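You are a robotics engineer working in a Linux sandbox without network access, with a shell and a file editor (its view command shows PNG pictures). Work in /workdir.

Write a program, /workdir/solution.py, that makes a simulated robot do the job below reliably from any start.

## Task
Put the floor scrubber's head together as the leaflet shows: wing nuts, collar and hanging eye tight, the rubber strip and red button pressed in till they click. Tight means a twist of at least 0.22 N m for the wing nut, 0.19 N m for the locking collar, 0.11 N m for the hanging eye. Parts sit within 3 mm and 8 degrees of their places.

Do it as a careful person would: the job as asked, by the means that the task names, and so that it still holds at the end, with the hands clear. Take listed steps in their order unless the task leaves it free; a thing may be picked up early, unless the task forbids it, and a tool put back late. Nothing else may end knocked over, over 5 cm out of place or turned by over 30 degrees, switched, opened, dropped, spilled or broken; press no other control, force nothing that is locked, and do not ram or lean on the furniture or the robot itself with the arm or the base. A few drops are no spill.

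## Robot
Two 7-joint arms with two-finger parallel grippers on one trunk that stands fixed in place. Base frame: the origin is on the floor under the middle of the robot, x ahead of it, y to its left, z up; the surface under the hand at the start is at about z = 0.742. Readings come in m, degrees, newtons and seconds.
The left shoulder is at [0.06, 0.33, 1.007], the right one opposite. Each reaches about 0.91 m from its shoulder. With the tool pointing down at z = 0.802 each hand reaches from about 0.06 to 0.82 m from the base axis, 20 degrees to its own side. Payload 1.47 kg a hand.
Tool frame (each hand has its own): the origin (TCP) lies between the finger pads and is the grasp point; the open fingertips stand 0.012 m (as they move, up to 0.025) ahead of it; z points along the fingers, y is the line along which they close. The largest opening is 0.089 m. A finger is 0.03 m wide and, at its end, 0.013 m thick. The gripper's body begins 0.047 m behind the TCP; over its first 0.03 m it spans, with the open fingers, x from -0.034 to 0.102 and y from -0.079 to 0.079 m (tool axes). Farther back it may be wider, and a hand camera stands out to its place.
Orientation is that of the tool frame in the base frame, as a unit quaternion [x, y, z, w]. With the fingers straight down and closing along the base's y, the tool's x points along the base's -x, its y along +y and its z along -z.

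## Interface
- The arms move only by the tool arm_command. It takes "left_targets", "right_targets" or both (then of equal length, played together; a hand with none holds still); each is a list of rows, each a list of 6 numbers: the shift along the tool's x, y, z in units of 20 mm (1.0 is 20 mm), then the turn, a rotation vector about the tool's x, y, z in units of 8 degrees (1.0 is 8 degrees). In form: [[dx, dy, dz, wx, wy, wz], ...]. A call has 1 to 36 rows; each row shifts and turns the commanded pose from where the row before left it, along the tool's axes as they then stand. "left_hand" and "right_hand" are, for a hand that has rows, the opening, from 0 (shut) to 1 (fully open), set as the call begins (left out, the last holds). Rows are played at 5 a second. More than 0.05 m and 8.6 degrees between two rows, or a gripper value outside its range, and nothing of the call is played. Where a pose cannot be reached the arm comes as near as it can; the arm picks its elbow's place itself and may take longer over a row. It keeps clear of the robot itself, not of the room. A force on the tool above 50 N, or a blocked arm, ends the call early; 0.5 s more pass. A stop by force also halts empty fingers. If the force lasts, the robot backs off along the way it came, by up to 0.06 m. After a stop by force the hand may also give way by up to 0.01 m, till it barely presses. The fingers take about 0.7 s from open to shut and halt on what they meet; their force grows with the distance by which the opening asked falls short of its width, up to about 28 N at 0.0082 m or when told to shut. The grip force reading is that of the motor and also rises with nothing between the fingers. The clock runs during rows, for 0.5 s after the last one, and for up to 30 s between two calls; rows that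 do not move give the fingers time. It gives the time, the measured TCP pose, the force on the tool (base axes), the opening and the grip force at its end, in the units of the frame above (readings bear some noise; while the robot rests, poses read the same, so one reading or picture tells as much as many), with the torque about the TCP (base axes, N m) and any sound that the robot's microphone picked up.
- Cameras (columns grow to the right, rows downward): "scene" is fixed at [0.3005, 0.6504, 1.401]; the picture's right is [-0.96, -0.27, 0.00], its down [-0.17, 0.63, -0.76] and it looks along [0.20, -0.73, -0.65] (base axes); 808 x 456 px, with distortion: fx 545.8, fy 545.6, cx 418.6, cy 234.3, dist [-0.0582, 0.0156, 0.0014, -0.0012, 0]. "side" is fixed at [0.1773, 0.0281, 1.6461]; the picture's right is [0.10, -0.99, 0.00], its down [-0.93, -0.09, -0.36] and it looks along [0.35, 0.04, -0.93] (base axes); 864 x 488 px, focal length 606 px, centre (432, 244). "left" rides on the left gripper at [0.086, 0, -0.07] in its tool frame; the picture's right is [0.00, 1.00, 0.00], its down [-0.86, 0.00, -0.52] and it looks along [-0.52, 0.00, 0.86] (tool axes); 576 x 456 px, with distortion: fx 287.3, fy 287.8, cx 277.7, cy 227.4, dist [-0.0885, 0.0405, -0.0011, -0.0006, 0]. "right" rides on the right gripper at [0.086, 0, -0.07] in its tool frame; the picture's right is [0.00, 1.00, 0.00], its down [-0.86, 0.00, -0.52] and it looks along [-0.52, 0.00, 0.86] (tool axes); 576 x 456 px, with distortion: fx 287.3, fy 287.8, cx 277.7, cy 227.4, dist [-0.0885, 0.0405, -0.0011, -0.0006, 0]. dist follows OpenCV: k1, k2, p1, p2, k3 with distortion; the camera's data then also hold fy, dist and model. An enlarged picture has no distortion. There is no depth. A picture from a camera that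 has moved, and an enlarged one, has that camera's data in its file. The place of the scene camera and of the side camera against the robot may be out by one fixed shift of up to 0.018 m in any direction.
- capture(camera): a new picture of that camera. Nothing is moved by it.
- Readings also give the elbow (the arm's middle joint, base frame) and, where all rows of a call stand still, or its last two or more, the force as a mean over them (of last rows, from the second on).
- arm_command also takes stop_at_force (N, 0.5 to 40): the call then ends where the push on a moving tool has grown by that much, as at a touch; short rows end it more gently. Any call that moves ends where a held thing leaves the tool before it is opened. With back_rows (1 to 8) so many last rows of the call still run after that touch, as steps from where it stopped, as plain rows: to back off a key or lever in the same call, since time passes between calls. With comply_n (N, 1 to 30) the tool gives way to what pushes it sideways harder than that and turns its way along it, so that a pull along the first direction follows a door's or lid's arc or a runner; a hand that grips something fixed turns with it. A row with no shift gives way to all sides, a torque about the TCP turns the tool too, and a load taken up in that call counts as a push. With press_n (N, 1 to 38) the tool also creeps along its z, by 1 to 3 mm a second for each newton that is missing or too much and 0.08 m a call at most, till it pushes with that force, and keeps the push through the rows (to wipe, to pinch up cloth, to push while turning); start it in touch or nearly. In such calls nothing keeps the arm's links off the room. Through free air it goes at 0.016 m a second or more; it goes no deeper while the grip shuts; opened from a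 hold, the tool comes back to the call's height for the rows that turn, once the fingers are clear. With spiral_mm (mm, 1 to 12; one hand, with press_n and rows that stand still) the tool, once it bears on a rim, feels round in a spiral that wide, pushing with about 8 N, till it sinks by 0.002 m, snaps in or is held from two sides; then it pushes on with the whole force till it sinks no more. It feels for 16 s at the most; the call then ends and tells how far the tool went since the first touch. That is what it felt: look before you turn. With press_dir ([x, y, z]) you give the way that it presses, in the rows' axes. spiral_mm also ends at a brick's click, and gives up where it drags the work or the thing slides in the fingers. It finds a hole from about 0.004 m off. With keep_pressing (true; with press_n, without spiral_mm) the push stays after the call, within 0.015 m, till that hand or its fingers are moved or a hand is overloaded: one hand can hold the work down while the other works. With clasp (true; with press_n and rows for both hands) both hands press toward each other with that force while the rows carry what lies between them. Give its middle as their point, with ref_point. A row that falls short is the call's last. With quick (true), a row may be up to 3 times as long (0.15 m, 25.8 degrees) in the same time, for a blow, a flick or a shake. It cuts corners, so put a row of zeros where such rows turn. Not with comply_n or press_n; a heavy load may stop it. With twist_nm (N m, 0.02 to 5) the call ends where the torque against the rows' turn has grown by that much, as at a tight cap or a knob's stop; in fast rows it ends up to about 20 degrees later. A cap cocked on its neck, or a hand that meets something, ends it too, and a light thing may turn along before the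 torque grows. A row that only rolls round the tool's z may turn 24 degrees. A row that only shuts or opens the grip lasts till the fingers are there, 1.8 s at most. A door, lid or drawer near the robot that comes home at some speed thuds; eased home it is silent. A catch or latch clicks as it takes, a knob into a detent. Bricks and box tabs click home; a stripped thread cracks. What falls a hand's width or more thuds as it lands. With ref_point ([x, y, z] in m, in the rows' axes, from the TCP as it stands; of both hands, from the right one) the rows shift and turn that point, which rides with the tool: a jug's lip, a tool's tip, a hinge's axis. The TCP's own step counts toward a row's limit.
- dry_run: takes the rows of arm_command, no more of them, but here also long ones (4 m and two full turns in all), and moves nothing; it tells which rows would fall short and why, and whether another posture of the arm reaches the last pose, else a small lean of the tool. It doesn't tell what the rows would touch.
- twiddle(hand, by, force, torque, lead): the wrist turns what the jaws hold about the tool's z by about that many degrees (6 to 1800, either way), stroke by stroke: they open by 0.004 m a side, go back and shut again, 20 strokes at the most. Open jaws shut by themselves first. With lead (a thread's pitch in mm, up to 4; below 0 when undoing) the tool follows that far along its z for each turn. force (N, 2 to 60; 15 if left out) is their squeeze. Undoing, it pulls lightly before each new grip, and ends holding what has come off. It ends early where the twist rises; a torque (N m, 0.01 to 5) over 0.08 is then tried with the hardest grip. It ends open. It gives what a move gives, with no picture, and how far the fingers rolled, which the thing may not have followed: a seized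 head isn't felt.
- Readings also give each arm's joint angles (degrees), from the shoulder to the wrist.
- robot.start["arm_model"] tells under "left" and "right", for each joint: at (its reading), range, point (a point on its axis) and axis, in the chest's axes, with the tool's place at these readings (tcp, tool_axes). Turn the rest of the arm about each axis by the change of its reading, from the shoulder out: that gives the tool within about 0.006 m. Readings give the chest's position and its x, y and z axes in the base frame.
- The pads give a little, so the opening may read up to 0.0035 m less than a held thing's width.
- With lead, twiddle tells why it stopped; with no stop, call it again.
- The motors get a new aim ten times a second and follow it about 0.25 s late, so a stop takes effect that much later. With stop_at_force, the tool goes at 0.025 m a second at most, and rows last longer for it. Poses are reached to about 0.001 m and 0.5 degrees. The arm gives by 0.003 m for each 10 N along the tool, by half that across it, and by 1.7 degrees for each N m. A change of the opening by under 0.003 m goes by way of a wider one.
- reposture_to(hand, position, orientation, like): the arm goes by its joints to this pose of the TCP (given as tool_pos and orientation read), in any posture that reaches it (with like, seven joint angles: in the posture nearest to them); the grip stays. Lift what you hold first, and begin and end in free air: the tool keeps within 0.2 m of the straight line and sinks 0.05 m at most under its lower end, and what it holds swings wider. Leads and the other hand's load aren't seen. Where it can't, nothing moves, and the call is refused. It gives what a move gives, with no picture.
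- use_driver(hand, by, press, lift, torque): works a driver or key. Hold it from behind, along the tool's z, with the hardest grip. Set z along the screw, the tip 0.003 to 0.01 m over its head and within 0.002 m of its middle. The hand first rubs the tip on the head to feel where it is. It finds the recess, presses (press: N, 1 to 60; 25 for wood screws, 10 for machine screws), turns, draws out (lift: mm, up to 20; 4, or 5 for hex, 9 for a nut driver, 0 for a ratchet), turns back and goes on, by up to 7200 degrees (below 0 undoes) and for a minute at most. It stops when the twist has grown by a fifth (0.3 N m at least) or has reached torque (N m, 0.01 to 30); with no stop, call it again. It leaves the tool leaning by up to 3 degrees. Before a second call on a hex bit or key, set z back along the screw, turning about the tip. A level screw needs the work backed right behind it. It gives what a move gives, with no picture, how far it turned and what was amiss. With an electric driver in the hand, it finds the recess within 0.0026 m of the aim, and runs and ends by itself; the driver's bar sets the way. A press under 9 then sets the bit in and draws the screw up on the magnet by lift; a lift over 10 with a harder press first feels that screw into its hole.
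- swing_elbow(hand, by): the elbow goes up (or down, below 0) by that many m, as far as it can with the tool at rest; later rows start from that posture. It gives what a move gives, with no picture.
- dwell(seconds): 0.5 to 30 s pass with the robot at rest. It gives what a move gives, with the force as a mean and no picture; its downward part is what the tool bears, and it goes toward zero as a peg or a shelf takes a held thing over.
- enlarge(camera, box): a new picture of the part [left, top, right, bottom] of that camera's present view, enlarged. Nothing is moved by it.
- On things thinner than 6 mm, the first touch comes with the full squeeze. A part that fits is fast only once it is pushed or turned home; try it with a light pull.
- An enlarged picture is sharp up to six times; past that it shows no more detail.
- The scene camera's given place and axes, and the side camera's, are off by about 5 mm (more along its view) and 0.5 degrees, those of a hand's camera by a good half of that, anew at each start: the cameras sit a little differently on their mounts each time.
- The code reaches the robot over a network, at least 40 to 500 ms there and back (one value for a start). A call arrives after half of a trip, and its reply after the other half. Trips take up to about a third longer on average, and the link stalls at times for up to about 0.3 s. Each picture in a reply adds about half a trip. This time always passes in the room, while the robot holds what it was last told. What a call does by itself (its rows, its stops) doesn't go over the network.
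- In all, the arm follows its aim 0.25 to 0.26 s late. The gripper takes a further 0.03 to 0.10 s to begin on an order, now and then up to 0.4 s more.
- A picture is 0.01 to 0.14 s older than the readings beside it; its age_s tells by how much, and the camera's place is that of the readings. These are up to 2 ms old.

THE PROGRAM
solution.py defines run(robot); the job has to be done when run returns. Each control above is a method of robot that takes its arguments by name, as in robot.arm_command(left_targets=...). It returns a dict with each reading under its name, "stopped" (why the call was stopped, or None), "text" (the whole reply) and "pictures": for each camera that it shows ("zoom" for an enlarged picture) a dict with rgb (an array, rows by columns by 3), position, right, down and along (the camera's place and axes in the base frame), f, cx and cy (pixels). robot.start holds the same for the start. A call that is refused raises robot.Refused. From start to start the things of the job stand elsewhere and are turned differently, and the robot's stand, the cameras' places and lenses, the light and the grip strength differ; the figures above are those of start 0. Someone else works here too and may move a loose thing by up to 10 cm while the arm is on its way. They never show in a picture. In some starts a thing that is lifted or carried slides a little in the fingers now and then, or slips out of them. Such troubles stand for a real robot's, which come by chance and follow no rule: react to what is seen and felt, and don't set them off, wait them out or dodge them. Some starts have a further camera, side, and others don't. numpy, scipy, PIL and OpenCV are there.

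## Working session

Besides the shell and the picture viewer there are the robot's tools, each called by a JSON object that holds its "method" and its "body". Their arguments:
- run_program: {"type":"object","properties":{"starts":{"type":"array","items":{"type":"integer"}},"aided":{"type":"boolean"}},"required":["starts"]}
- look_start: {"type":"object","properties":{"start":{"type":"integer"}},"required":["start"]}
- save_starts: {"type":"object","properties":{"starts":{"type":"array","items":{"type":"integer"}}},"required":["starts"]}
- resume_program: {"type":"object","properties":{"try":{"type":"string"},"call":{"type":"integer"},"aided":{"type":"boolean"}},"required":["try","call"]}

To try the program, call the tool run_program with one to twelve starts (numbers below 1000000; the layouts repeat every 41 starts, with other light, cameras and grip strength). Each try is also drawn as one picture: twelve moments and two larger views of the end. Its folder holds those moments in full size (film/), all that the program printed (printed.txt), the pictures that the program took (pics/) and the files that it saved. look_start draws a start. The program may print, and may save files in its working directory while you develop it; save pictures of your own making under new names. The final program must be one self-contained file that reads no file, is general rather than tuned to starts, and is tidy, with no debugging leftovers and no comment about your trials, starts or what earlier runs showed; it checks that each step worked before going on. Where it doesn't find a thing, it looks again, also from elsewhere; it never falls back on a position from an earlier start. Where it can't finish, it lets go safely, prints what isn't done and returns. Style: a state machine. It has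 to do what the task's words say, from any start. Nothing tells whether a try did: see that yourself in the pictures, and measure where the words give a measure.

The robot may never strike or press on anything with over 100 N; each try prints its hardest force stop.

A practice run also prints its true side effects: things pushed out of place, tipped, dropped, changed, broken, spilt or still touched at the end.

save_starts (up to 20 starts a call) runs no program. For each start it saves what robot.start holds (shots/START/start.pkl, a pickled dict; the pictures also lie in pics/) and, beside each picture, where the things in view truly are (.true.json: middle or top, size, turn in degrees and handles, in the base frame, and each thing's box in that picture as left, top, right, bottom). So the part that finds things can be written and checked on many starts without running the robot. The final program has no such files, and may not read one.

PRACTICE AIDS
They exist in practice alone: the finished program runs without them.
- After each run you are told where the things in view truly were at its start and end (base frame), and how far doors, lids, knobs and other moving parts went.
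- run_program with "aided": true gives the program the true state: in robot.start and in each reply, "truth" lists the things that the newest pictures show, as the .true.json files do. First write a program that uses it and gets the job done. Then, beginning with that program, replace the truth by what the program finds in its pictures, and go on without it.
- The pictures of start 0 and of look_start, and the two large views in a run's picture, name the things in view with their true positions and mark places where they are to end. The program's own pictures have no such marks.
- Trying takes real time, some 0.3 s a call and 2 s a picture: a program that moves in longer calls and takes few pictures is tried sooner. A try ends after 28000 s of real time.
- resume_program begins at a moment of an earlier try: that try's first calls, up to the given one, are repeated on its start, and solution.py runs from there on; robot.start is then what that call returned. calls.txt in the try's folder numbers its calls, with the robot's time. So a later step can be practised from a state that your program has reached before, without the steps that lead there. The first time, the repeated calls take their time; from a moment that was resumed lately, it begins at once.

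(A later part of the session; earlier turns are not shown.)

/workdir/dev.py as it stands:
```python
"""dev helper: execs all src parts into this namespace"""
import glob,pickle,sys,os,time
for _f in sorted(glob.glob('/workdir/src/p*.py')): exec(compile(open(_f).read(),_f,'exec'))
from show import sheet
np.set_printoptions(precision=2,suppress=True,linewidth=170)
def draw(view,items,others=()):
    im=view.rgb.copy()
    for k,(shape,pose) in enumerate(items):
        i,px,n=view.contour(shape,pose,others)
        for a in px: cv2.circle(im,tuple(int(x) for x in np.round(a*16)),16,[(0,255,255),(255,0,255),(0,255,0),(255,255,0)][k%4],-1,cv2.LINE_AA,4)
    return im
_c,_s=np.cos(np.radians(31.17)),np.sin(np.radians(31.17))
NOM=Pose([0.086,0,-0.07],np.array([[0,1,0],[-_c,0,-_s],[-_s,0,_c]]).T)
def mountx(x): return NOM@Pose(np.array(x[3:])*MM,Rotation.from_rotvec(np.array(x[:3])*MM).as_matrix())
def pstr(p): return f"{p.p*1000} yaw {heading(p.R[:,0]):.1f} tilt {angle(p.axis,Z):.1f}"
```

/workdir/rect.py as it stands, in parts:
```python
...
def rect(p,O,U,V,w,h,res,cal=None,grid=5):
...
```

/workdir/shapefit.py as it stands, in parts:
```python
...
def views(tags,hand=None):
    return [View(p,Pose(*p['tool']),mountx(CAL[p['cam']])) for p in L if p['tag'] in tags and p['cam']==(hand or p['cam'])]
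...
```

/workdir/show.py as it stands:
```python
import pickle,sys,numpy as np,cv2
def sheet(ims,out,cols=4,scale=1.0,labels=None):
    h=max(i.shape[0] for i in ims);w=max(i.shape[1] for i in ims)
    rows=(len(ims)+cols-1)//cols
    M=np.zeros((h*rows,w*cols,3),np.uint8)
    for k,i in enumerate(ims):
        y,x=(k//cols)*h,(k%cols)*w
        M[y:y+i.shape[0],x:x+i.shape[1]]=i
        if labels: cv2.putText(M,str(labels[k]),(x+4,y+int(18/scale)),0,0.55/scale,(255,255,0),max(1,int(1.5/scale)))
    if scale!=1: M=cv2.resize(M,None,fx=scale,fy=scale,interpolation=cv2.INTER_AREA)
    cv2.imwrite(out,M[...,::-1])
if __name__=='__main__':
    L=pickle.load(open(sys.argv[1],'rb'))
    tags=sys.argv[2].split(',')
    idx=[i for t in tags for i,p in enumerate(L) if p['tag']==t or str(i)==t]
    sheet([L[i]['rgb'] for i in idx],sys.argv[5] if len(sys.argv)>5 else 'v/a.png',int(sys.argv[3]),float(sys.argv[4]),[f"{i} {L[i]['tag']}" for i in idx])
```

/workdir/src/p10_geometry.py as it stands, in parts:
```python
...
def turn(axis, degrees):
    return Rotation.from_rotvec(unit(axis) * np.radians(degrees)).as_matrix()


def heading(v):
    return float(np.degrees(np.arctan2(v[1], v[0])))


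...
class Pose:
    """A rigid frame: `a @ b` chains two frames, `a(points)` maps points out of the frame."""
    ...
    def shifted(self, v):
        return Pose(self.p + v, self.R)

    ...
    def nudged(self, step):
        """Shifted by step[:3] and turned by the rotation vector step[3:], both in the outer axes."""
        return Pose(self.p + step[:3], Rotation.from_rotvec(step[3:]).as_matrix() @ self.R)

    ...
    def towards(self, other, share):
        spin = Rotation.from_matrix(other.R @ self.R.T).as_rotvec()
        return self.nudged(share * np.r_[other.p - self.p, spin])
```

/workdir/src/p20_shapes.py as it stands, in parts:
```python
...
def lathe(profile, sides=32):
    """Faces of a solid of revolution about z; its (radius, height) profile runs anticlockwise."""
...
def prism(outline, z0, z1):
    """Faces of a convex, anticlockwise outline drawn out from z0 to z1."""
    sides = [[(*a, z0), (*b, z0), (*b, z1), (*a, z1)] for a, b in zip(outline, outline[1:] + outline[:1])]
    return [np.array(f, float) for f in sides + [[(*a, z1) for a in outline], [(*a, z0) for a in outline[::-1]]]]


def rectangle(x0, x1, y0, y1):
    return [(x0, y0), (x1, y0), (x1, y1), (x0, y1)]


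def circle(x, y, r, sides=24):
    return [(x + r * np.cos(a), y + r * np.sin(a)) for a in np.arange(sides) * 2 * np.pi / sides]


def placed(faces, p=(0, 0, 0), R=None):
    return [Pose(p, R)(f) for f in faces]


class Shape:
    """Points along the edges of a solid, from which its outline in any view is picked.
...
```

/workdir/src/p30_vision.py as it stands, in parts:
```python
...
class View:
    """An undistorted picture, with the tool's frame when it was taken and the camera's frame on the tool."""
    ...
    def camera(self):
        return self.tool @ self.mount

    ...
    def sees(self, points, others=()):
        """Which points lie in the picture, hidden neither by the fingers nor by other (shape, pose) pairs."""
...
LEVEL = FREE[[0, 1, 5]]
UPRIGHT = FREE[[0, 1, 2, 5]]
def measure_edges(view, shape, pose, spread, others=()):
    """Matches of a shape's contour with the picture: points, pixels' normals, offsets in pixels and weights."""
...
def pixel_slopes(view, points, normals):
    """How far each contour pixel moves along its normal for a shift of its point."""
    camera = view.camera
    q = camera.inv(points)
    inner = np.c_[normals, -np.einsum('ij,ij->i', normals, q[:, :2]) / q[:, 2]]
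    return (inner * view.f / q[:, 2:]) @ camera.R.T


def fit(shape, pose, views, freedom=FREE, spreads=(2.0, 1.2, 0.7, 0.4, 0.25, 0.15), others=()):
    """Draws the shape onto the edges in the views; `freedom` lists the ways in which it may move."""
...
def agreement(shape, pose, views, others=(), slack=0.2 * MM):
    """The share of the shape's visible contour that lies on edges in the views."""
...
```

```bash
cd /workdir; cat > t.py <<'E'
from rect import *
L=pickle.load(open('runs/007_start0/log.pkl','rb'))
CAL={'left':np.array([3.36,1.11,1.04,0.02,1.28,3.05]),'right':np.array([-1.68,1.19,-1.65,-1.73,0.36,4.5])}
G=[p for p in L if p['tag']=='gripz']; W=[p for p in L if p['tag']=='grip']
ims=[]
for k in (0,2,4):
    p,R=G[k]['other']; ims.append(rect(G[k],p+R@[0.015,0,-0.02],R[:,1],-R[:,2],170,130,0.3,CAL,10))
p,R=W[0]['other']; ims.append(rect(W[0],p+R@[0.0,0,-0.08],R[:,1],-R[:,2],340,260,0.6,CAL,20))
p,R=W[5]['other']; ims.append(rect(W[5],p+R@[0.0,0,-0.08],R[:,0],-R[:,2],340,260,0.6,CAL,20))
p,R=G[9]['other']; ims.append(rect(G[9],p+R@[0.0,0.013,-0.02],R[:,0],-R[:,2],170,130,0.3,CAL,10))
sheet(ims,'v/a.png',3)
sheet([p['rgb'] for p in L if p['tag']=='own'],'v/b.png',5,0.55)
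E
python3 t.py
```

```text
(no output)
```

View /workdir/v/a.png

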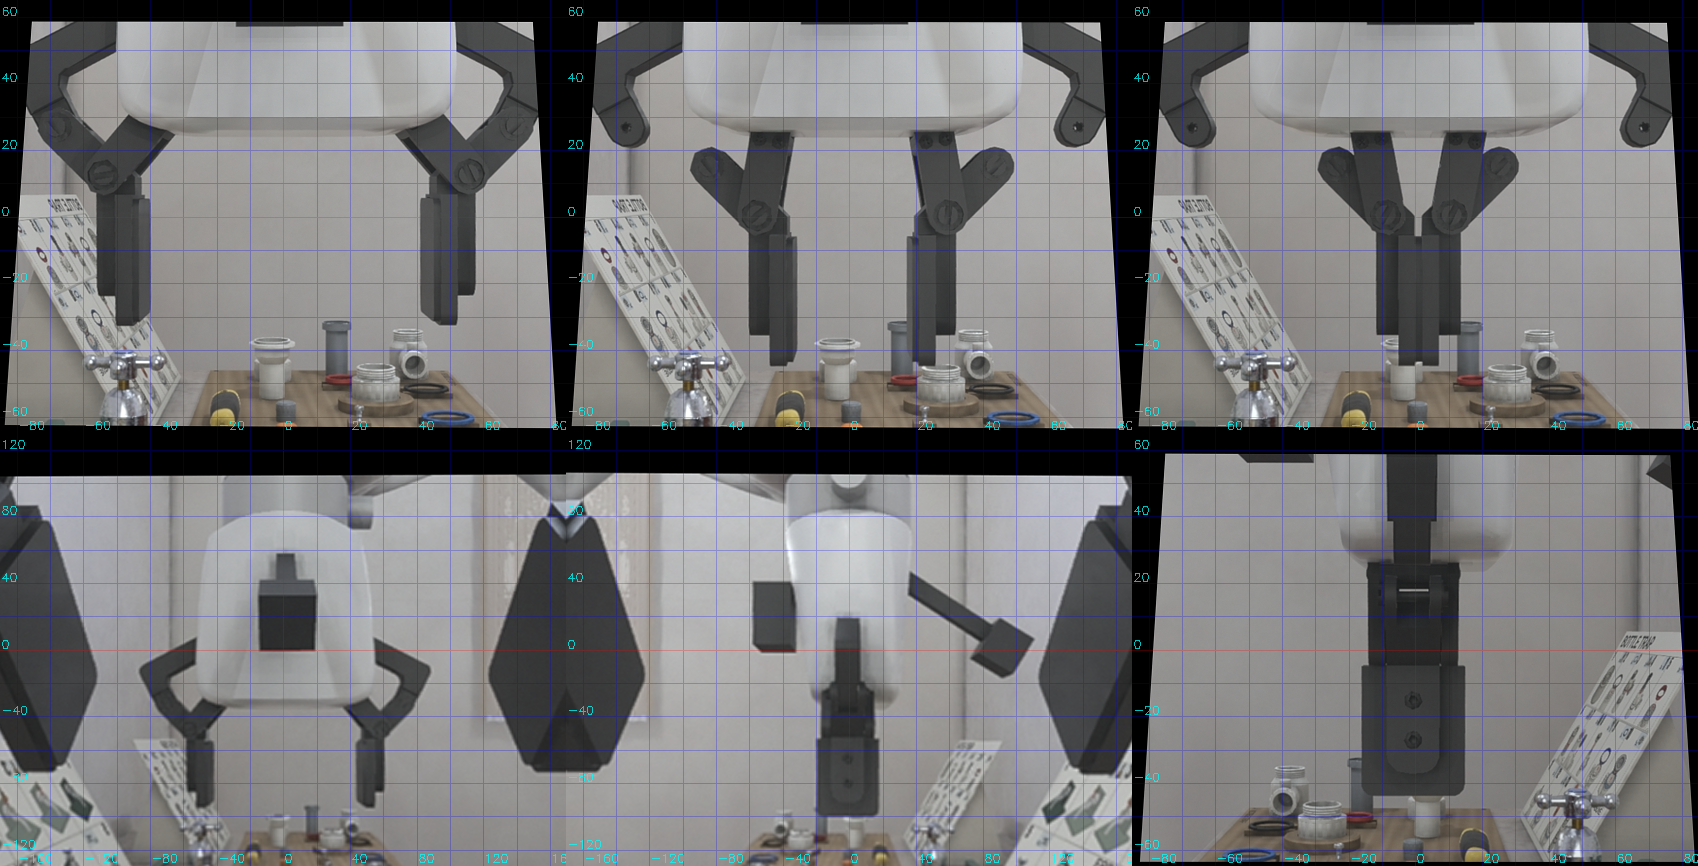

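View /workdir/v/b.png

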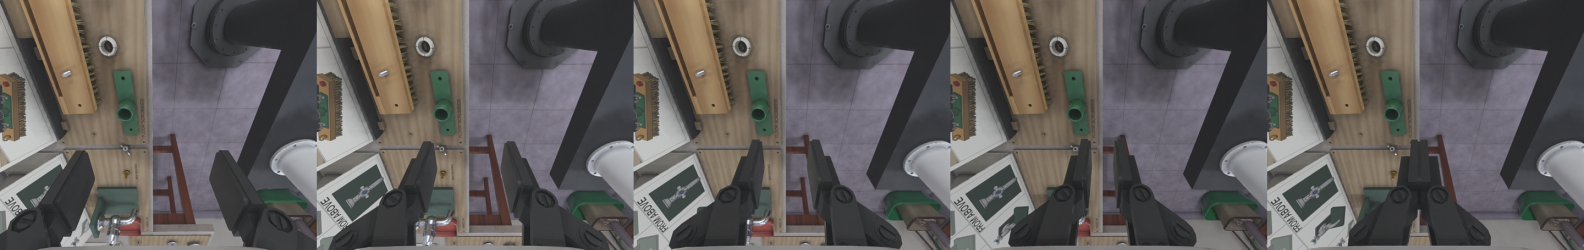

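```bash
cd /workdir
cat >> src/p20_shapes.py <<'E'


ON_EDGE = turn(X, 90)
STUDS = [(-60, -7), (60, -7)]
EYE_HOLE, BUTTON_HOLE, SLOT_Y = (-118, -7), (118, -7), 21
STUD = lathe([(0, 0), (2.95, 0), (2.95, 18.7), (2, 20.1), (0, 20.1)], 16)
WING = placed(prism([(6, 1), (16.8, 12.7), (16.3, 18.8), (12, 19.8), (4.3, 8.6)], -1.4, 1.4), R=ON_EDGE)

BLOCK = Shape(prism(rectangle(-135, 135, -28.9, 28.9), -22.5, 0) + [f for s in STUDS for f in placed(STUD, (*s, 0))],
              2.0, [(circle(*EYE_HOLE, 2.95), 0), (circle(*BUTTON_HOLE, 5.37), 0),
                    (rectangle(-100.3, 100.3, SLOT_Y - 3.33, SLOT_Y + 3.33), 0)])
PLATE = Shape(prism(rectangle(-73.9, 73.9, -16.9, 16.9), 0, 4.9)
              + lathe([(15, 4.9), (15, 42.9), (13.9, 44), (12.4, 44), (12.4, 4.9)]),
              2.0, [(circle(x, 0, 3.7), 4.9) for x in (-60, 60)])
NUT = Shape(lathe([(3.35, 0), (6.9, 0), (5.6, 9.9), (3.35, 9.9)], 24) + WING + placed(WING, R=turn(Z, 180)), 1.0)
COLLET = Shape(lathe([(9.5, 0), (11.55, 0), (11.55, 12), (15.1, 12), (13.2, 21), (9.5, 21)]), 1.5)
COLLAR = Shape(lathe([(16, 0), (20, 0), (20, 20.5), (18.5, 22), (11.5, 22), (11.5, 18.5), (16, 18.5)]), 1.5)
EYE = Shape(lathe([(0, 0), (2.2, 0), (2.2, 8.5), (6, 8.5), (6, 10.7), (0, 10.7)], 16)
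            + placed(lathe(circle(10.55, 0, 2.25, 16)), (0, 0, 23.5), ON_EDGE), 1.5)
BUTTON = Shape(lathe([(0, 0), (5, 0), (5, 8), (9, 8), (9, 16.4), (8.55, 17.5), (7.5, 18.1), (0, 18.1)]), 1.5)
STRIP = Shape(placed(prism([(-2.9, 0), (2.9, 0), (2.9, 24.6), (1.15, 32), (-1.15, 32), (-2.9, 24.6)], -100, 100),
                     R=turn(Z, 90) @ ON_EDGE), 2.5)

# One finger: its frame lies in the middle of the pad's front edge, z along the tool and y away from the other pad.
FINGER = Shape(prism(rectangle(-15.6, 15.6, -0.2, 7.8), -40, 0.6) + prism(rectangle(-10, 10, 7, 14.5), -45, -7)
               + prism(rectangle(-16, 16, 0, 32), -75, -35), 10.0)


def fingertip(width):
    """How far the fingertips stand ahead of the tool's point at this opening."""
    return np.sqrt(0.055 ** 2 - (width / 2 - 0.009) ** 2) - 0.030


def fingers(width):
    """The frames of the two fingers on the tool."""
    return [Pose((0, side * width / 2, fingertip(width)), turn(Z, 90 - 90 * side)) for side in (1, -1)]
E
cat > src/p40_arm.py <<'E'


# ---------------------------------------------------------------- arms

FULL_OPENING = 0.089
DOWNWARD = np.diag([-1.0, 1.0, -1.0])
STILL = [0.0] * 6


def pointing_down(yaw, pitch=0.0):
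    """The tool turned by `yaw` about the vertical; a positive `pitch` tips its fingers away from the camera."""
    return turn(Z, yaw) @ DOWNWARD @ turn(Y, -pitch)


def rows_between(start, goal, step, twist=8.0):
    """Rows of arm_command that lead straight from one frame to another."""
    distance, degrees = start.gap(goal)
    count = max(1, int(np.ceil(max(distance / step, degrees / twist) - 1e-6)))
    spin = Rotation.from_matrix(start.R.T @ goal.R).as_rotvec(degrees=True) / count / 8
    return [np.r_[start.towards(goal, i / count).R.T @ (goal.p - start.p) / count / 0.02, spin].tolist()
            for i in range(count)]


class Arm:
    """One arm with its gripper and hand camera."""

    def __init__(self, robot, side, readings):
        self.robot, self.side, self.readings = robot, side, readings
        self.aim = self.pose
        picture = self.lens = robot.start['pictures'][side]
        axes = Rotation.from_matrix(np.array([picture['right'], picture['down'], picture['along']]).T).as_matrix()
        self.mount = self.pose.inv @ Pose(picture['position'], axes)

    def read(self, name):
        return np.array(self.readings[f'{self.side}_{name}'], float)

    @property
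    def pose(self):
        return Pose(self.read('tool_pos'), Rotation.from_quat(self.read('orientation')).as_matrix())

    @property
    def width(self):
        return float(self.read('gripper_width'))

    def call(self, control, **arguments):
        reply = getattr(self.robot, control)(**arguments)
        self.readings.update(reply)
        return reply

    def play(self, rows, opening=None, **options):
        """Plays rows, in as many calls as it takes; gives the reason why they were stopped, or None."""
        if opening is not None:
            options[f'{self.side}_hand'] = float(np.clip(opening / FULL_OPENING, 0, 1))
        for first in range(0, len(rows), 36):
            stopped = self.call('arm_command', **{f'{self.side}_targets': rows[first:first + 36]}, **options)['stopped']
            if stopped:
                return stopped
        return None

    def move(self, *goals, step=0.035, rest=1, opening=None, **options):
        """Goes straight through the given frames of the tool."""
        rows = [row for a, b in zip((self.aim, *goals), goals) for row in rows_between(a, b, step)]
        stopped = self.play(rows + [STILL] * rest, opening, **options)
        self.aim = self.pose if stopped or options else goals[-1].towards(self.pose, 0.3)
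        return stopped

    def grip(self, opening):
        self.play([STILL], opening)
        return self.width

    def rest(self, seconds=0.5):
        self.call('dwell', seconds=seconds)
        return self.read('mean force')

    def look(self, point=None, size=0.05):
        """An enlarged picture that shows `size` m around a point, or else all that the hand's camera sees."""
        height, width = self.lens['rgb'].shape[:2]
        middle, half = np.array([width, height]) / 2, np.array([width, height]) / 2
        if point is not None:
            q = (self.pose @ self.mount).inv(point)
            depth = max(q[2], 0.03)
            ray = q[:2] / depth
            bend = 1 + self.lens['dist'][0] * (ray @ ray) + self.lens['dist'][1] * (ray @ ray) ** 2
            half = half * np.clip(size * self.lens['f'] / depth / height, 1 / 6, 1)
            middle = np.clip(ray * bend * self.lens['f'] + [self.lens['cx'], self.lens['cy']], half, 2 * middle - half)
        box = np.r_[middle - half, middle + half].round(2).tolist()
        view = View(self.call('enlarge', camera=self.side, box=box)['pictures']['zoom'], self.pose, self.mount)
        view.blind = [(FINGER, view.tool @ finger) for finger in fingers(self.width)]
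        return view
E
cat >> src/p30_vision.py <<'E'


def calibrate(shape, pose, views, spreads=(3.0, 2.0, 1.2, 0.7, 0.4, 0.25, 0.15)):
    """Fits a level shape and the camera's frame on the tool together; gives both."""
    mount = first = views[0].mount
    scale = np.r_[np.full(3, 3 * MM), 0.05, np.full(3, 3 * MM), np.full(3, 0.004)]
    for spread in np.repeat(spreads, 2):
        H, g = np.zeros((10, 10)), np.zeros(10)
        for view in views:
            found = measure_edges(view, shape, pose, spread * MM)
            if found:
                points, normals, offsets, weights = found
                slopes = pixel_slopes(view, points, normals)
                J = np.c_[slopes, np.cross(points - pose.p, slopes)[:, 2], -slopes @ view.tool.R,
                          -np.cross(points - view.camera.p, slopes) @ view.tool.R] * scale
                H += J.T @ (J * weights[:, None])
                g += J.T @ (offsets * weights)
        drift = np.r_[np.zeros(4), mount.p - first.p, Rotation.from_matrix(mount.R @ first.R.T).as_rotvec()] / scale
        step = scale * np.linalg.solve(H + 20 * np.eye(10), g - 20 * drift)
        pose, mount = pose.nudged(np.r_[step[:3], 0, 0, step[3]]), mount.nudged(step[4:])
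        for view in views:
            view.mount = mount
    return pose, mount
E
cat > exp.py <<'E'
"""helpers for aided experiments"""
from dev import *
LOG=[]
class Ex:
    def __init__(s,robot):
        s.r=robot; s.rd=dict(robot.start)
        if 'pictures' not in robot.start or 'left' not in robot.start['pictures']:
            robot.start['pictures']=pickle.load(open('/workdir/shots/0/start.pkl','rb'))['pictures']
        s.L=Arm(robot,'left',s.rd); s.R=Arm(robot,'right',s.rd)
    def truth(s,name,k=0):
        T=[t for t in s.rd['truth'] if t['name']==name]
        return T[k] if len(T)>k else None
    def prior(s,name,k=0,dz=0):
        t=s.truth(name,k); return Pose([*t['centre'][:2],t['foot_top_z'][0]+dz],turn(Z,t['yaw']))
def keep(v,tag,items=()):
    LOG.append(dict(rgb=draw(v,items),raw=v.rgb,tag=tag,f=v.f,centre=v.centre,tool=(v.tool.p,v.tool.R),mount=(v.mount.p,v.mount.R)))
def save(): pickle.dump(LOG,open('log.pkl','wb'))
def say(a,tag,stopped=None):
    extra=[l for l in a.readings['text'].split('\n') if not any(l.startswith(k) for k in('t:','left_','right_','chest'))]
    print(f"{a.readings['t']:6.1f} {tag:14s} p{a.pose.p*1000} yaw {heading(-a.pose.R[:,0]):.1f} w {a.width*1000:.1f} ff {a.read('finger_force')} F{a.read('ft_force')} M{a.read('moment')} j7 {a.read('joint angles')[6]}",stopped or '',extra or '',flush=True)
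def yaw_to(a,p,yaw,cur,pitch=0,**k):
    n=int(abs(yaw-cur)//90)+1; p0=a.aim.p
    return a.move(*[Pose(p0+(np.array(p)-p0)*(i+1)/n,pointing_down(cur+(yaw-cur)*(i+1)/n,pitch if i==n-1 else 0)) for i in range(n)],**k)
def calib(a,B,sg):
    V=[];cur=0
    for yaw,pitch in((20,15),(90,-10),(180,0)):
        R=pointing_down(sg*yaw,pitch); c=B([-sg*0.03,0,0])
        yaw_to(a,c-R@[0.02,0,0.11],sg*yaw,cur,pitch); cur=sg*yaw; a.rest()
        V+=[a.look(B([x,0,0]),0.1) for x in(-sg*0.095,sg*0.05)]
    B,a.mount=calibrate(BLOCK,B,V)
    print('calib',a.side,pstr(B),(NOM.inv@a.mount).p*1000,Rotation.from_matrix((NOM.inv@a.mount).R).as_rotvec()*1000,[round(agreement(BLOCK,B,[v]),2) for v in V])
    for v in V: keep(v,'cal',[(BLOCK,B)])
    return B
E
cat > solution.py <<'E'
import sys; sys.path.insert(0,'/workdir')
from exp import *
def run(robot):
    e=Ex(robot); L,R=e.L,e.R
    B=e.prior('scrubber block',dz=0.052); P=e.prior('socket plate')
    L.move(Pose([0.35,0.4,1.05],pointing_down(30)))
    calib(R,B,-1)
    yaw_to(R,[0.4,-0.3,1.05],-90,-180)
    B=calib(L,B,1)
    pickle.dump([(a.mount.p,a.mount.R) for a in(L,R)],open('mounts.pkl','wb'))
    # plate
    yaw=heading(P.R[:,0])+90
    yaw_to(L,P.p+[0,0,0.13],yaw,180,opening=0.05); L.rest(); v=L.look(P([0,0,0.02]),0.14); P=fit(PLATE,P,[v],LEVEL); keep(v,'plate',[(PLATE,P)]); print(pstr(P))
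    G=Pose(P([0,0,0.02+fingertip(0.03)]),pointing_down(heading(P.R[:,0])+90))
    say(L,'down',L.move(G,step=0.02)); L.grip(0); say(L,'grip')
    inhand=L.pose.inv@P
    L.move(G.shifted([0,0,0.09]),step=0.02); L.rest(); say(L,'up')
    seat=B@Pose([0,-0.007,0])
    L.move(seat.shifted([0,0,0.035])@inhand.inv); L.rest()
    P=L.pose@inhand; V=[L.look(P([x,0,0.0]),0.07) for x in(-0.055,0,0.055)]
    P2=fit(PLATE,P,V); print('inhand change',(P2.p-P.p)*1000,P.gap(P2),pstr(P2))
    B2=fit(BLOCK,B,V,LEVEL,others=[(PLATE,P2)]); print('block',pstr(B2))
    for v in V: keep(v,'held',[(PLATE,P2),(BLOCK,B2)])
    inhand=L.pose.inv@P2
    say(L,'above',L.move(seat.shifted([0,0,0.024])@inhand.inv)); print('err',(seat.inv@L.pose@inhand).p*1000)
    say(L,'lower',L.move(seat.shifted([0,0,-0.003])@inhand.inv,step=0.003,stop_at_force=4)); print('err',(seat.inv@L.pose@inhand).p*1000)
    L.rest(); say(L,'rest')
    L.grip(0.045); say(L,'open'); L.move(L.pose.shifted([0,0,0.08])); L.rest()
    v=L.look(seat.p,0.15); B2=fit(BLOCK,B,[v],LEVEL,others=[(PLATE,seat)]); P2=fit(PLATE,seat,[v],UPRIGHT); print(pstr(B2),pstr(B2.inv@P2)); keep(v,'placed',[(PLATE,P2),(BLOCK,B2)])
    print(e.truth('socket plate'))
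    save()
E
```

```text
(no output)
```

{"method": "run_program", "body": {"starts": [26], "aided": true}}

```text
start 26: the program ran to its end; ended at 59 s after 45 calls; force stops 0; side effects: none; picture: runs/008_start26/film.png
truly, at the start (base frame, m): scrubber block middle [0.599, 0.09, 0.78], turned -85.0 degrees; socket plate middle [0.512, 0.186, 0.766], turned -86.0 degrees; collet middle [0.482, 0.069, 0.755], turned 120.0 degrees; wing nut middle [0.601, 0.258, 0.754], turned -29.0 degrees; wing nut middle [0.617, -0.105, 0.754], turned 119.0 degrees; locking collar middle [0.537, 0.309, 0.755], turned -179.0 degrees; rubber strip middle [0.66, 0.14, 0.76], turned -90.0 degrees; colour button middle [0.627, -0.151, 0.753], turned -52.0 degrees; hanging eye middle [0.491, -0.129, 0.763], turned 24.0 degrees; rail post middle [0.415, -0.238, 0.827], turned -90.0 degrees; rail post middle [0.415, -0.298, 0.827], turned -90.0 degrees; short peg middle [0.325, -0.238, 0.782], turned -90.0 degrees; short peg middle [0.325, -0.295, 0.782], turned -90.0 degrees; short peg middle [0.26, -0.238, 0.782], turned -90.0 degrees; new washer middle [0.525, 0.38, 0.757], turned -90.0 degrees; short peg middle [0.26, -0.295, 0.782], turned -90.0 degrees
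truly, at the end (base frame, m): scrubber block middle [0.598, 0.09, 0.78], turned -85.0 degrees; socket plate middle [0.591, 0.09, 0.818], turned -85.0 degrees; collet middle [0.482, 0.069, 0.755], turned 120.0 degrees; wing nut middle [0.601, 0.258, 0.754], turned -29.0 degrees; wing nut middle [0.617, -0.105, 0.754], turned 119.0 degrees; locking collar middle [0.537, 0.309, 0.755], turned -179.0 degrees; rubber strip middle [0.66, 0.14, 0.76], turned -90.0 degrees; colour button middle [0.627, -0.151, 0.753], turned -52.0 degrees; hanging eye middle [0.491, -0.129, 0.763], turned 24.0 degrees; floor scrubber leaflet middle [0.786, 0.055, 0.873], turned -90.0 degrees; rail post middle [0.415, -0.298, 0.827], turned -90.0 degrees; rail post middle [0.415, -0.238, 0.827], turned -90.0 degrees; short peg middle [0.325, -0.295, 0.782], turned -90.0 degrees; short peg middle [0.325, -0.238, 0.782], turned -90.0 degrees; short peg middle [0.26, -0.295, 0.782], turned -90.0 degrees; short peg middle [0.26, -0.238, 0.782], turned -90.0 degrees
calib right [598.9   90.34 794.9 ] yaw -85.5 tilt 0.0 [ 0.58 -2.89 -4.72] [1.52 2.5  0.22] [0.74, 0.72, 0.87, 0.92, 0.77, 0.8]
calib left [598.55  90.27 796.4 ] yaw -85.4 tilt 0.0 [-0.26  2.13 -2.52] [-2.13  3.92  1.55] [0.58, 0.73, 0.77, 0.9, 0.83, 0.84]
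[512.38 186.49 744.  ] yaw -86.2 tilt 0.0
  42.3 down           p[511.7 186.4 787. ] yaw 3.6 w 50.1 ff 0.1 F[-0.5 -0.4 -0.1] M[-0.05  0.01 -0.04] j7 -163.4  ["left joints allow a turn about the tool's z of: [20.0, -360.0]"]
  43.5 grip           p[511.7 186.5 787.1] yaw 3.6 w 32.0 ff 23.1 F[-0.4  0.1  1.1] M[-0.04  0.02 -0.01] j7 -163.4  ["left joints allow a turn about the tool's z of: [20.0, -360.0]"]
  46.5 up             p[511.8 187.1 878.6] yaw 3.6 w 32.0 ff 23.0 F[-0.4 -0.3 -0.2] M[-0.01  0.04 -0.01] j7 -160.5  
inhand change [ 0.59 -0.13  0.26] (0.0006605780398387649, 0.7030903023087811) [592.88  89.79 831.46] yaw -85.2 tilt 0.6
block [598.66  90.01 796.4 ] yaw -85.2 tilt 0.0
  51.0 above          p[591.3  90.6 863.5] yaw 4.5 w 32.0 ff 22.8 F[-0.2  0.8 -0.9] M[-0.01 -0.01  0.  ] j7 -155.3  ["left joints allow a turn about the tool's z of: [20.0, -360.0]"]
err [-0.7   0.54 24.25]
  53.9 lower          p[590.1  89.9 839.3] yaw 4.5 w 32.0 ff 23.2 F[-0.7  0.1  0.1] M[-0.01 -0.01  0.01] j7 -155.4 stopped in row 11 (left hand): the force on the tool changed by as much as was asked; the commanded pose now lies on the row's line, as far along as the tool got ["left joints allow a turn about the tool's z of: [30.0, -360.0]", "stopped in row 11 (left hand): the force on the tool changed by as much as was asked; the commanded pose now lies on the row's line, as far along as the tool got"]
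err [-0.18 -0.71  0.05]
  55.0 rest           p[590.3  89.9 839.3] yaw 4.5 w 32.0 ff 22.7 F[0.6 1.6 0.5] M[ 0.01 -0.02  0.01] j7 -155.4  
  56.0 open           p[590.3  89.9 839.3] yaw 4.5 w 45.2 ff 0.1 F[-0.4  0.4  0. ] M[-0.02 -0.03  0.  ] j7 -155.4  ["left joints allow a turn about the tool's z of: [30.0, -360.0]"]
[598.15  90.36 796.4 ] yaw -85.4 tilt 0.0 [-0.34 -7.49 -0.39] yaw 0.1 tilt 0.0
{'name': 'socket plate', 'centre': [0.591, 0.09, 0.818], 'size': [0.148, 0.034, 0.044], 'yaw': -85.0, 'tilt': 0, 'foot_top_z': [0.796, 0.84]}
```

```bash
cd /workdir; cat >> exp.py <<'E'
def resume(robot,run):
    e=Ex(robot)
    for a,m in zip((e.L,e.R),pickle.load(open(f'/workdir/runs/{run}/mounts.pkl','rb'))): a.mount=Pose(*m)
    return e
def roll(d,lead=0,rate=16):
    n=int(np.ceil(abs(d)/rate)); return [[0,0,lead*d/360/n/20,0,0,d/n/8]]*n
E
cat > solution.py <<'E'
import sys; sys.path.insert(0,'/workdir')
from exp import *
def run(robot):
    e=resume(robot,'008_start26'); L,R=e.L,e.R
    B=Pose([0.59815,0.09036,0.7964],turn(Z,-85.4)); PL=B@Pose([0,-0.007,0])
    N=Pose([0.601,0.258,0.744],turn(Z,-29))
    yaw_to(L,N.p+[0,0,0.11],151,5,opening=0.03); L.rest(); v=L.look(N([0,0,0.01]),0.04); N=fit(NUT,N,[v],LEVEL); keep(v,'nut',[(NUT,N)]); print(pstr(N))
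    G=Pose(N([0,0,0.0115+fingertip(0.003)]),pointing_down(heading(N.R[:,0])+180))
    say(L,'down',L.move(G,step=0.02,opening=0.02)); L.grip(0); say(L,'grip')
    inhand=L.pose.inv@N
    L.move(G.shifted([0,0,0.10]),step=0.02); L.rest(); say(L,'up')
    top=B([-0.06,-0.007,0.020])
    yaw_to(L,top+[0,0,0.045],320,151); L.rest()
    N=L.pose@inhand; v=L.look(N([0,0,0.0]),0.04); N2=fit(NUT,N,[v]);  keep(v,'held',[(NUT,N2),(BLOCK,B)])
    print('inhand',pstr(inhand),pstr(L.pose.inv@N2),agreement(NUT,N2,[v]))
    inhand=L.pose.inv@N2
    err=lambda:print('      err',((L.pose@inhand).p-top)*1000)
    def at(dz): return L.aim.shifted(top+[0,0,dz]-(L.aim@inhand).p)
    say(L,'above',L.move(at(0.003))); err()
    say(L,'lower',L.move(at(-0.012),step=0.002,stop_at_force=4)); err()
    L.rest(); keep(L.look(top,0.04),'touch')
    say(L,'spiral',L.play([STILL]*3,press_n=8,spiral_mm=3)); err()
    L.rest(); keep(L.look(top,0.04),'spiral')
    for k in range(7):
        say(L,'roll',L.play(roll(45),press_n=4,twist_nm=0.15)); err()
    L.rest(); keep(L.look(top,0.04),'rolled')
    L.grip(0.02);L.aim=L.pose; L.move(L.pose.shifted([0,0,0.03])); L.rest();  keep(L.look(top,0.04),'free')
    print(e.truth('wing nut'),e.truth('wing nut',1),e.truth('scrubber block'))
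    save()
E
```

```text
(no output)
```

{"method": "resume_program", "body": {"try": "runs/008_start26", "call": 45, "aided": true}}

```text
start 26: the program ran to its end; ended at 112 s after 30 calls; force stops 0; side effects: none; picture: runs/009_start26/film.png
truly, at the start (base frame, m): scrubber block middle [0.599, 0.09, 0.78], turned -85.0 degrees; socket plate middle [0.512, 0.186, 0.766], turned -86.0 degrees; collet middle [0.482, 0.069, 0.755], turned 120.0 degrees; wing nut middle [0.601, 0.258, 0.754], turned -29.0 degrees; wing nut middle [0.617, -0.105, 0.754], turned 119.0 degrees; locking collar middle [0.537, 0.309, 0.755], turned -179.0 degrees; rubber strip middle [0.66, 0.14, 0.76], turned -90.0 degrees; colour button middle [0.627, -0.151, 0.753], turned -52.0 degrees; hanging eye middle [0.491, -0.129, 0.763], turned 24.0 degrees; rail post middle [0.415, -0.238, 0.827], turned -90.0 degrees; rail post middle [0.415, -0.298, 0.827], turned -90.0 degrees; short peg middle [0.325, -0.238, 0.782], turned -90.0 degrees; short peg middle [0.325, -0.295, 0.782], turned -90.0 degrees; short peg middle [0.26, -0.238, 0.782], turned -90.0 degrees; new washer middle [0.525, 0.38, 0.757], turned -90.0 degrees; short peg middle [0.26, -0.295, 0.782], turned -90.0 degrees
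truly, at the end (base frame, m): scrubber block middle [0.615, 0.089, 0.78], turned -89.0 degrees; socket plate middle [0.607, 0.089, 0.818], turned -89.0 degrees; collet middle [0.482, 0.069, 0.755], turned 120.0 degrees; wing nut middle [0.486, 0.135, 0.749], turned 124.0 degrees; wing nut middle [0.617, -0.105, 0.754], turned 119.0 degrees; locking collar middle [0.537, 0.309, 0.755], turned -179.0 degrees; rubber strip middle [0.66, 0.14, 0.76], turned -90.0 degrees; colour button middle [0.627, -0.151, 0.753], turned -52.0 degrees; hanging eye middle [0.491, -0.129, 0.763], turned 24.0 degrees; floor scrubber leaflet middle [0.786, 0.055, 0.873], turned -90.0 degrees; rail post middle [0.415, -0.298, 0.827], turned -90.0 degrees; rail post middle [0.415, -0.238, 0.827], turned -90.0 degrees; new washer middle [0.525, 0.38, 0.757], turned -90.0 degrees; short peg middle [0.325, -0.295, 0.782], turned -90.0 degrees; short peg middle [0.325, -0.238, 0.782], turned -90.0 degrees; short peg middle [0.26, -0.295, 0.782], turned -90.0 degrees
 along as the tool got ["left joints allow a turn about the tool's z of: [330.0, -50.0]", "stopped in row 5 (left hand): the force on the tool changed by as much as was asked; the commanded pose now lies on the row's line, as far along as the tool got"]
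      err [ 0.09 -1.19 -0.14]
  97.5 spiral         p[586.6 152.8 840.1] yaw -39.3 w 3.1 ff 20.0 F[-3.7  0.9  9.2] M[0.01 0.17 0.01] j7 132.2  ["left joints allow a turn about the tool's z of: [340.0, -50.0]", 'the left tool went since the first touch: [0.0022, 0.0026, -0.0006]']
      err [  1.51   1.89 -14.33]
 100.0 roll           p[586.5 153.3 840.1] yaw -85.1 w 3.1 ff 20.4 F[-2.9  2.1  4.9] M[0.05 0.   0.03] j7 91.5  ["left joints allow a turn about the tool's z of: [290.0, -100.0]"]
      err [  0.33   2.2  -14.35]
 101.2 roll           p[586.5 151.9 840.4] yaw -130.5 w 3.1 ff 20.4 F[-0.5  0.8  3.2] M[ 0.03 -0.02  0.01] j7 51.0  ["left joints allow a turn about the tool's z of: [250.0, -140.0]"]
      err [ -0.85   1.12 -14.05]
 102.5 roll           p[585.9 151.1 840. ] yaw -175.6 w 3.1 ff 20.4 F[-0.6 -0.1  1.9] M[ 0.    0.   -0.03] j7 10.3  ["left joints allow a turn about the tool's z of: [200.0, -190.0]"]
      err [ -2.03   1.68 -14.45]
 103.7 roll           p[586.3 151.2 840. ] yaw 139.4 w 3.1 ff 20.4 F[-2.5  2.   6. ] M[ 0.07 -0.05  0.05] j7 -30.9  ["left joints allow a turn about the tool's z of: [160.0, -230.0]"]
      err [ -0.99   2.89 -14.44]
 104.9 roll           p[586.8 151.  839.7] yaw 94.2 w 3.1 ff 20.2 F[0.1 0.2 3.9] M[-0.01 -0.03  0.02] j7 -72.6  ["left joints allow a turn about the tool's z of: [110.0, -280.0]"]
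      err [  0.74   3.07 -14.74]
 106.1 roll           p[586.7 151.4 839.7] yaw 49.3 w 3.1 ff 20.7 F[ 0.3 -0.1  2.4] M[-0.01 -0.04 -0.02] j7 -114.0  ["left joints allow a turn about the tool's z of: [70.0, -320.0]"]
      err [  1.78   3.08 -14.73]
 107.3 roll           p[586.1 151.3 839.8] yaw 4.5 w 3.1 ff 20.5 F[-0.1  0.5  5.4] M[-0.01 -0.01  0.03] j7 -155.6  ["left joints allow a turn about the tool's z of: [20.0, -360.0]"]
      err [  1.53   1.82 -14.64]
{'name': 'wing nut', 'centre': [0.486, 0.135, 0.749], 'size': [0.034, 0.014, 0.02], 'yaw': 124.0, 'tilt': 112, 'foot_top_z': [0.739, 0.76]} {'name': 'wing nut', 'centre': [0.617, -0.105, 0.754], 'size': [0.034, 0.014, 0.02], 'yaw': 119.0, 'tilt': 0, 'foot_top_z': [0.744, 0.764]} {'name': 'scrubber block', 'centre': [0.615, 0.089, 0.78], 'size': [0.27, 0.058, 0.072], 'yaw': -89.0, 'tilt': 0, 'foot_top_z': [0.744, 0.816]}
```

```bash
cd /workdir; head -14 runs/009_start26/printed.txt | cut -c1-330; python3 show.py runs/009_start26/log.pkl nut,held,touch,spiral,rolled,free 3 0.8
```

```text
[600.18 258.29 744.  ] yaw -29.3 tilt 0.0
  64.7 down           p[601.4 259.4 780.4] yaw 150.6 w 20.6 ff 0.9 F[ 0.2 -0.2  3.6] M[-0.15  0.13 -0.06] j7 -39.5  ["left joints allow a turn about the tool's z of: [190.0, -230.0]"]
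  66.0 grip           p[602.9 257.6 783.8] yaw 150.6 w 3.1 ff 19.7 F[ 0.3 -0.5  6.7] M[-0.18  0.14  0.  ] j7 -39.5  ["left joints allow a turn about the tool's z of: [190.0, -230.0]"]
  68.9 up             p[600.4 258.  879.3] yaw 150.6 w 3.1 ff 20.5 F[ 0.9  0.2 -0.3] M[ 0.02  0.02 -0.01] j7 -33.4  
inhand [-3.19  0.45 39.77] yaw -0.1 tilt 179.2 [-1.71 -0.16 38.04] yaw -0.0 tilt 178.7 0.7449004674400165
  76.5 above          p[585.3 150.5 857.9] yaw -40.2 w 3.1 ff 20.6 F[-0.3 -0.1 -1. ] M[ 0.02  0.05 -0.04] j7 131.7  ["left joints allow a turn about the tool's z of: [330.0, -50.0]"]
      err [ 0.19 -0.19  3.46]
  78.0 lower          p[585.2 149.5 854.3] yaw -40.2 w 3.1 ff 20.5 F[ 0.6 -0.2 -0.1] M[ 0.02  0.04 -0.02] j7 131.7 stopped in row 5 (left hand): the force on the tool changed by as much as was asked; the commanded pose now lies on the row's line, as far along as the tool got ["left joints allow a turn about the tool's z of: [330
      err [ 0.09 -1.19 -0.14]
  97.5 spiral         p[586.6 152.8 840.1] yaw -39.3 w 3.1 ff 20.0 F[-3.7  0.9  9.2] M[0.01 0.17 0.01] j7 132.2  ["left joints allow a turn about the tool's z of: [340.0, -50.0]", 'the left tool went since the first touch: [0.0022, 0.0026, -0.0006]']
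      err [  1.51   1.89 -14.33]
 100.0 roll           p[586.5 153.3 840.1] yaw -85.1 w 3.1 ff 20.4 F[-2.9  2.1  4.9] M[0.05 0.   0.03] j7 91.5  ["left joints allow a turn about the tool's z of: [290.0, -100.0]"]
      err [  0.33   2.2  -14.35]
 101.2 roll           p[586.5 151.9 840.4] yaw -130.5 w 3.1 ff 20.4 F[-0.5  0.8  3.2] M[ 0.03 -0.02  0.01] j7 51.0  ["left joints allow a turn about the tool's z of: [250.0, -140.0]"]
```

View /workdir/v/a.png

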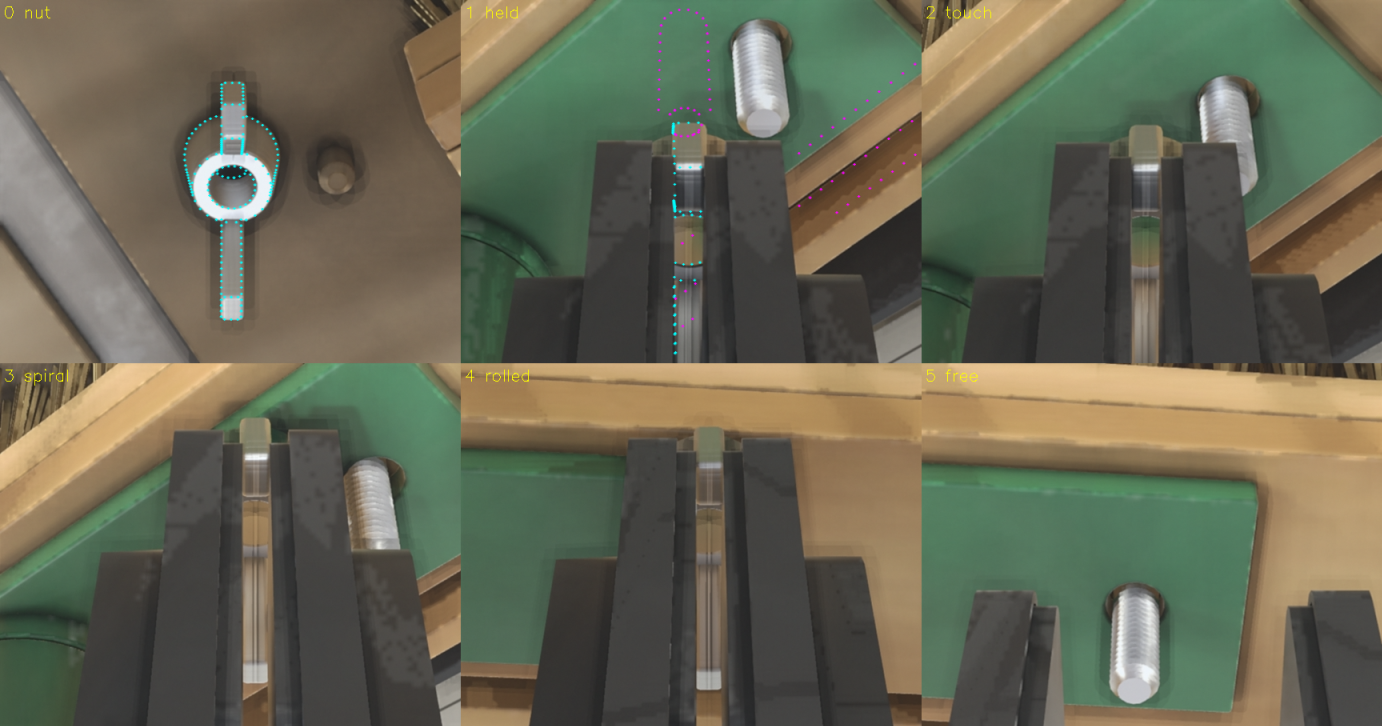

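```bash
cd /workdir
sed -i "s/for l in a.readings\['text'\].split('\\\\n') if not any(l.startswith(k) for k in('t:','left_','right_','chest'))\]/for l in a.readings['text'].split('\\\\n') if not any(l.startswith(k) for k in('t:','left_','right_','chest','left joints','right joints','stopped'))]/; s/,stopped or '',extra/,(stopped or '')[:110],extra/" exp.py
cat > solution.py <<'E'
import sys; sys.path.insert(0,'/workdir')
from exp import *
def run(robot):
    e=resume(robot,'008_start26'); L,R=e.L,e.R
    B=Pose([0.59815,0.09036,0.7964],turn(Z,-85.4)); PL=B@Pose([0,-0.007,0])
    N=Pose([0.601,0.258,0.744],turn(Z,-29))
    yaw_to(L,N.p+[0,0,0.11],61,5,opening=0.042); L.rest(); v=L.look(N([0,0,0.01]),0.04); N=fit(NUT,N,[v],LEVEL); keep(v,'nut',[(NUT,N)]); print(pstr(N))
    G=Pose(N([0,0,0.006+fingertip(0.034)]),pointing_down(heading(N.R[:,0])+90))
    say(L,'down',L.move(G,step=0.02)); L.grip(0); say(L,'grip')
    inhand=L.pose.inv@N
    L.move(G.shifted([0,0,0.10]),step=0.02); L.rest(); say(L,'up')
    top=B([-0.06,-0.007,0.020])
    yaw_to(L,top+[0,0,0.055],320,61); L.rest()
    N=L.pose@inhand; v=L.look(N([0,0,0.0]),0.05); N2=fit(NUT,N,[v]); B=fit(BLOCK,B,[v,L.look(top,0.15)],LEVEL,others=[(PLATE,PL)]); keep(v,'held',[(NUT,N2),(BLOCK,B)])
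    top=B([-0.06,-0.007,0.020])
    print('inhand',pstr(inhand),pstr(L.pose.inv@N2),agreement(NUT,N2,[v]),pstr(B))
    inhand=L.pose.inv@N2
    err=lambda:print('      err',((L.pose@inhand).p-top)*1000)
    def at(dz): return L.aim.shifted(top+[0,0,dz]-(L.aim@inhand).p)
    def shot(t):
        L.rest(); v=L.look(top,0.05); N2=fit(NUT,L.pose@inhand,[v]); keep(v,t,[(NUT,N2)]); print('      seen',(N2.p-top)*1000,pstr(N2))
    say(L,'above',L.move(at(0.003))); err()
    say(L,'lower',L.move(at(-0.012),step=0.002,stop_at_force=4)); err()
    shot('touch')
    say(L,'spiral',L.play([STILL]*3,press_n=8,spiral_mm=3)); err()
    shot('spiral')
    for k in range(7):
        say(L,'roll',L.play(roll(45),press_n=4,twist_nm=0.15)); err()
    shot('rolled')
    L.grip(0.045);L.aim=L.pose; shot('open')
    print(e.truth('wing nut'),e.truth('wing nut',1),e.truth('scrubber block'))
    save()
E
```

```text
(no output)
```

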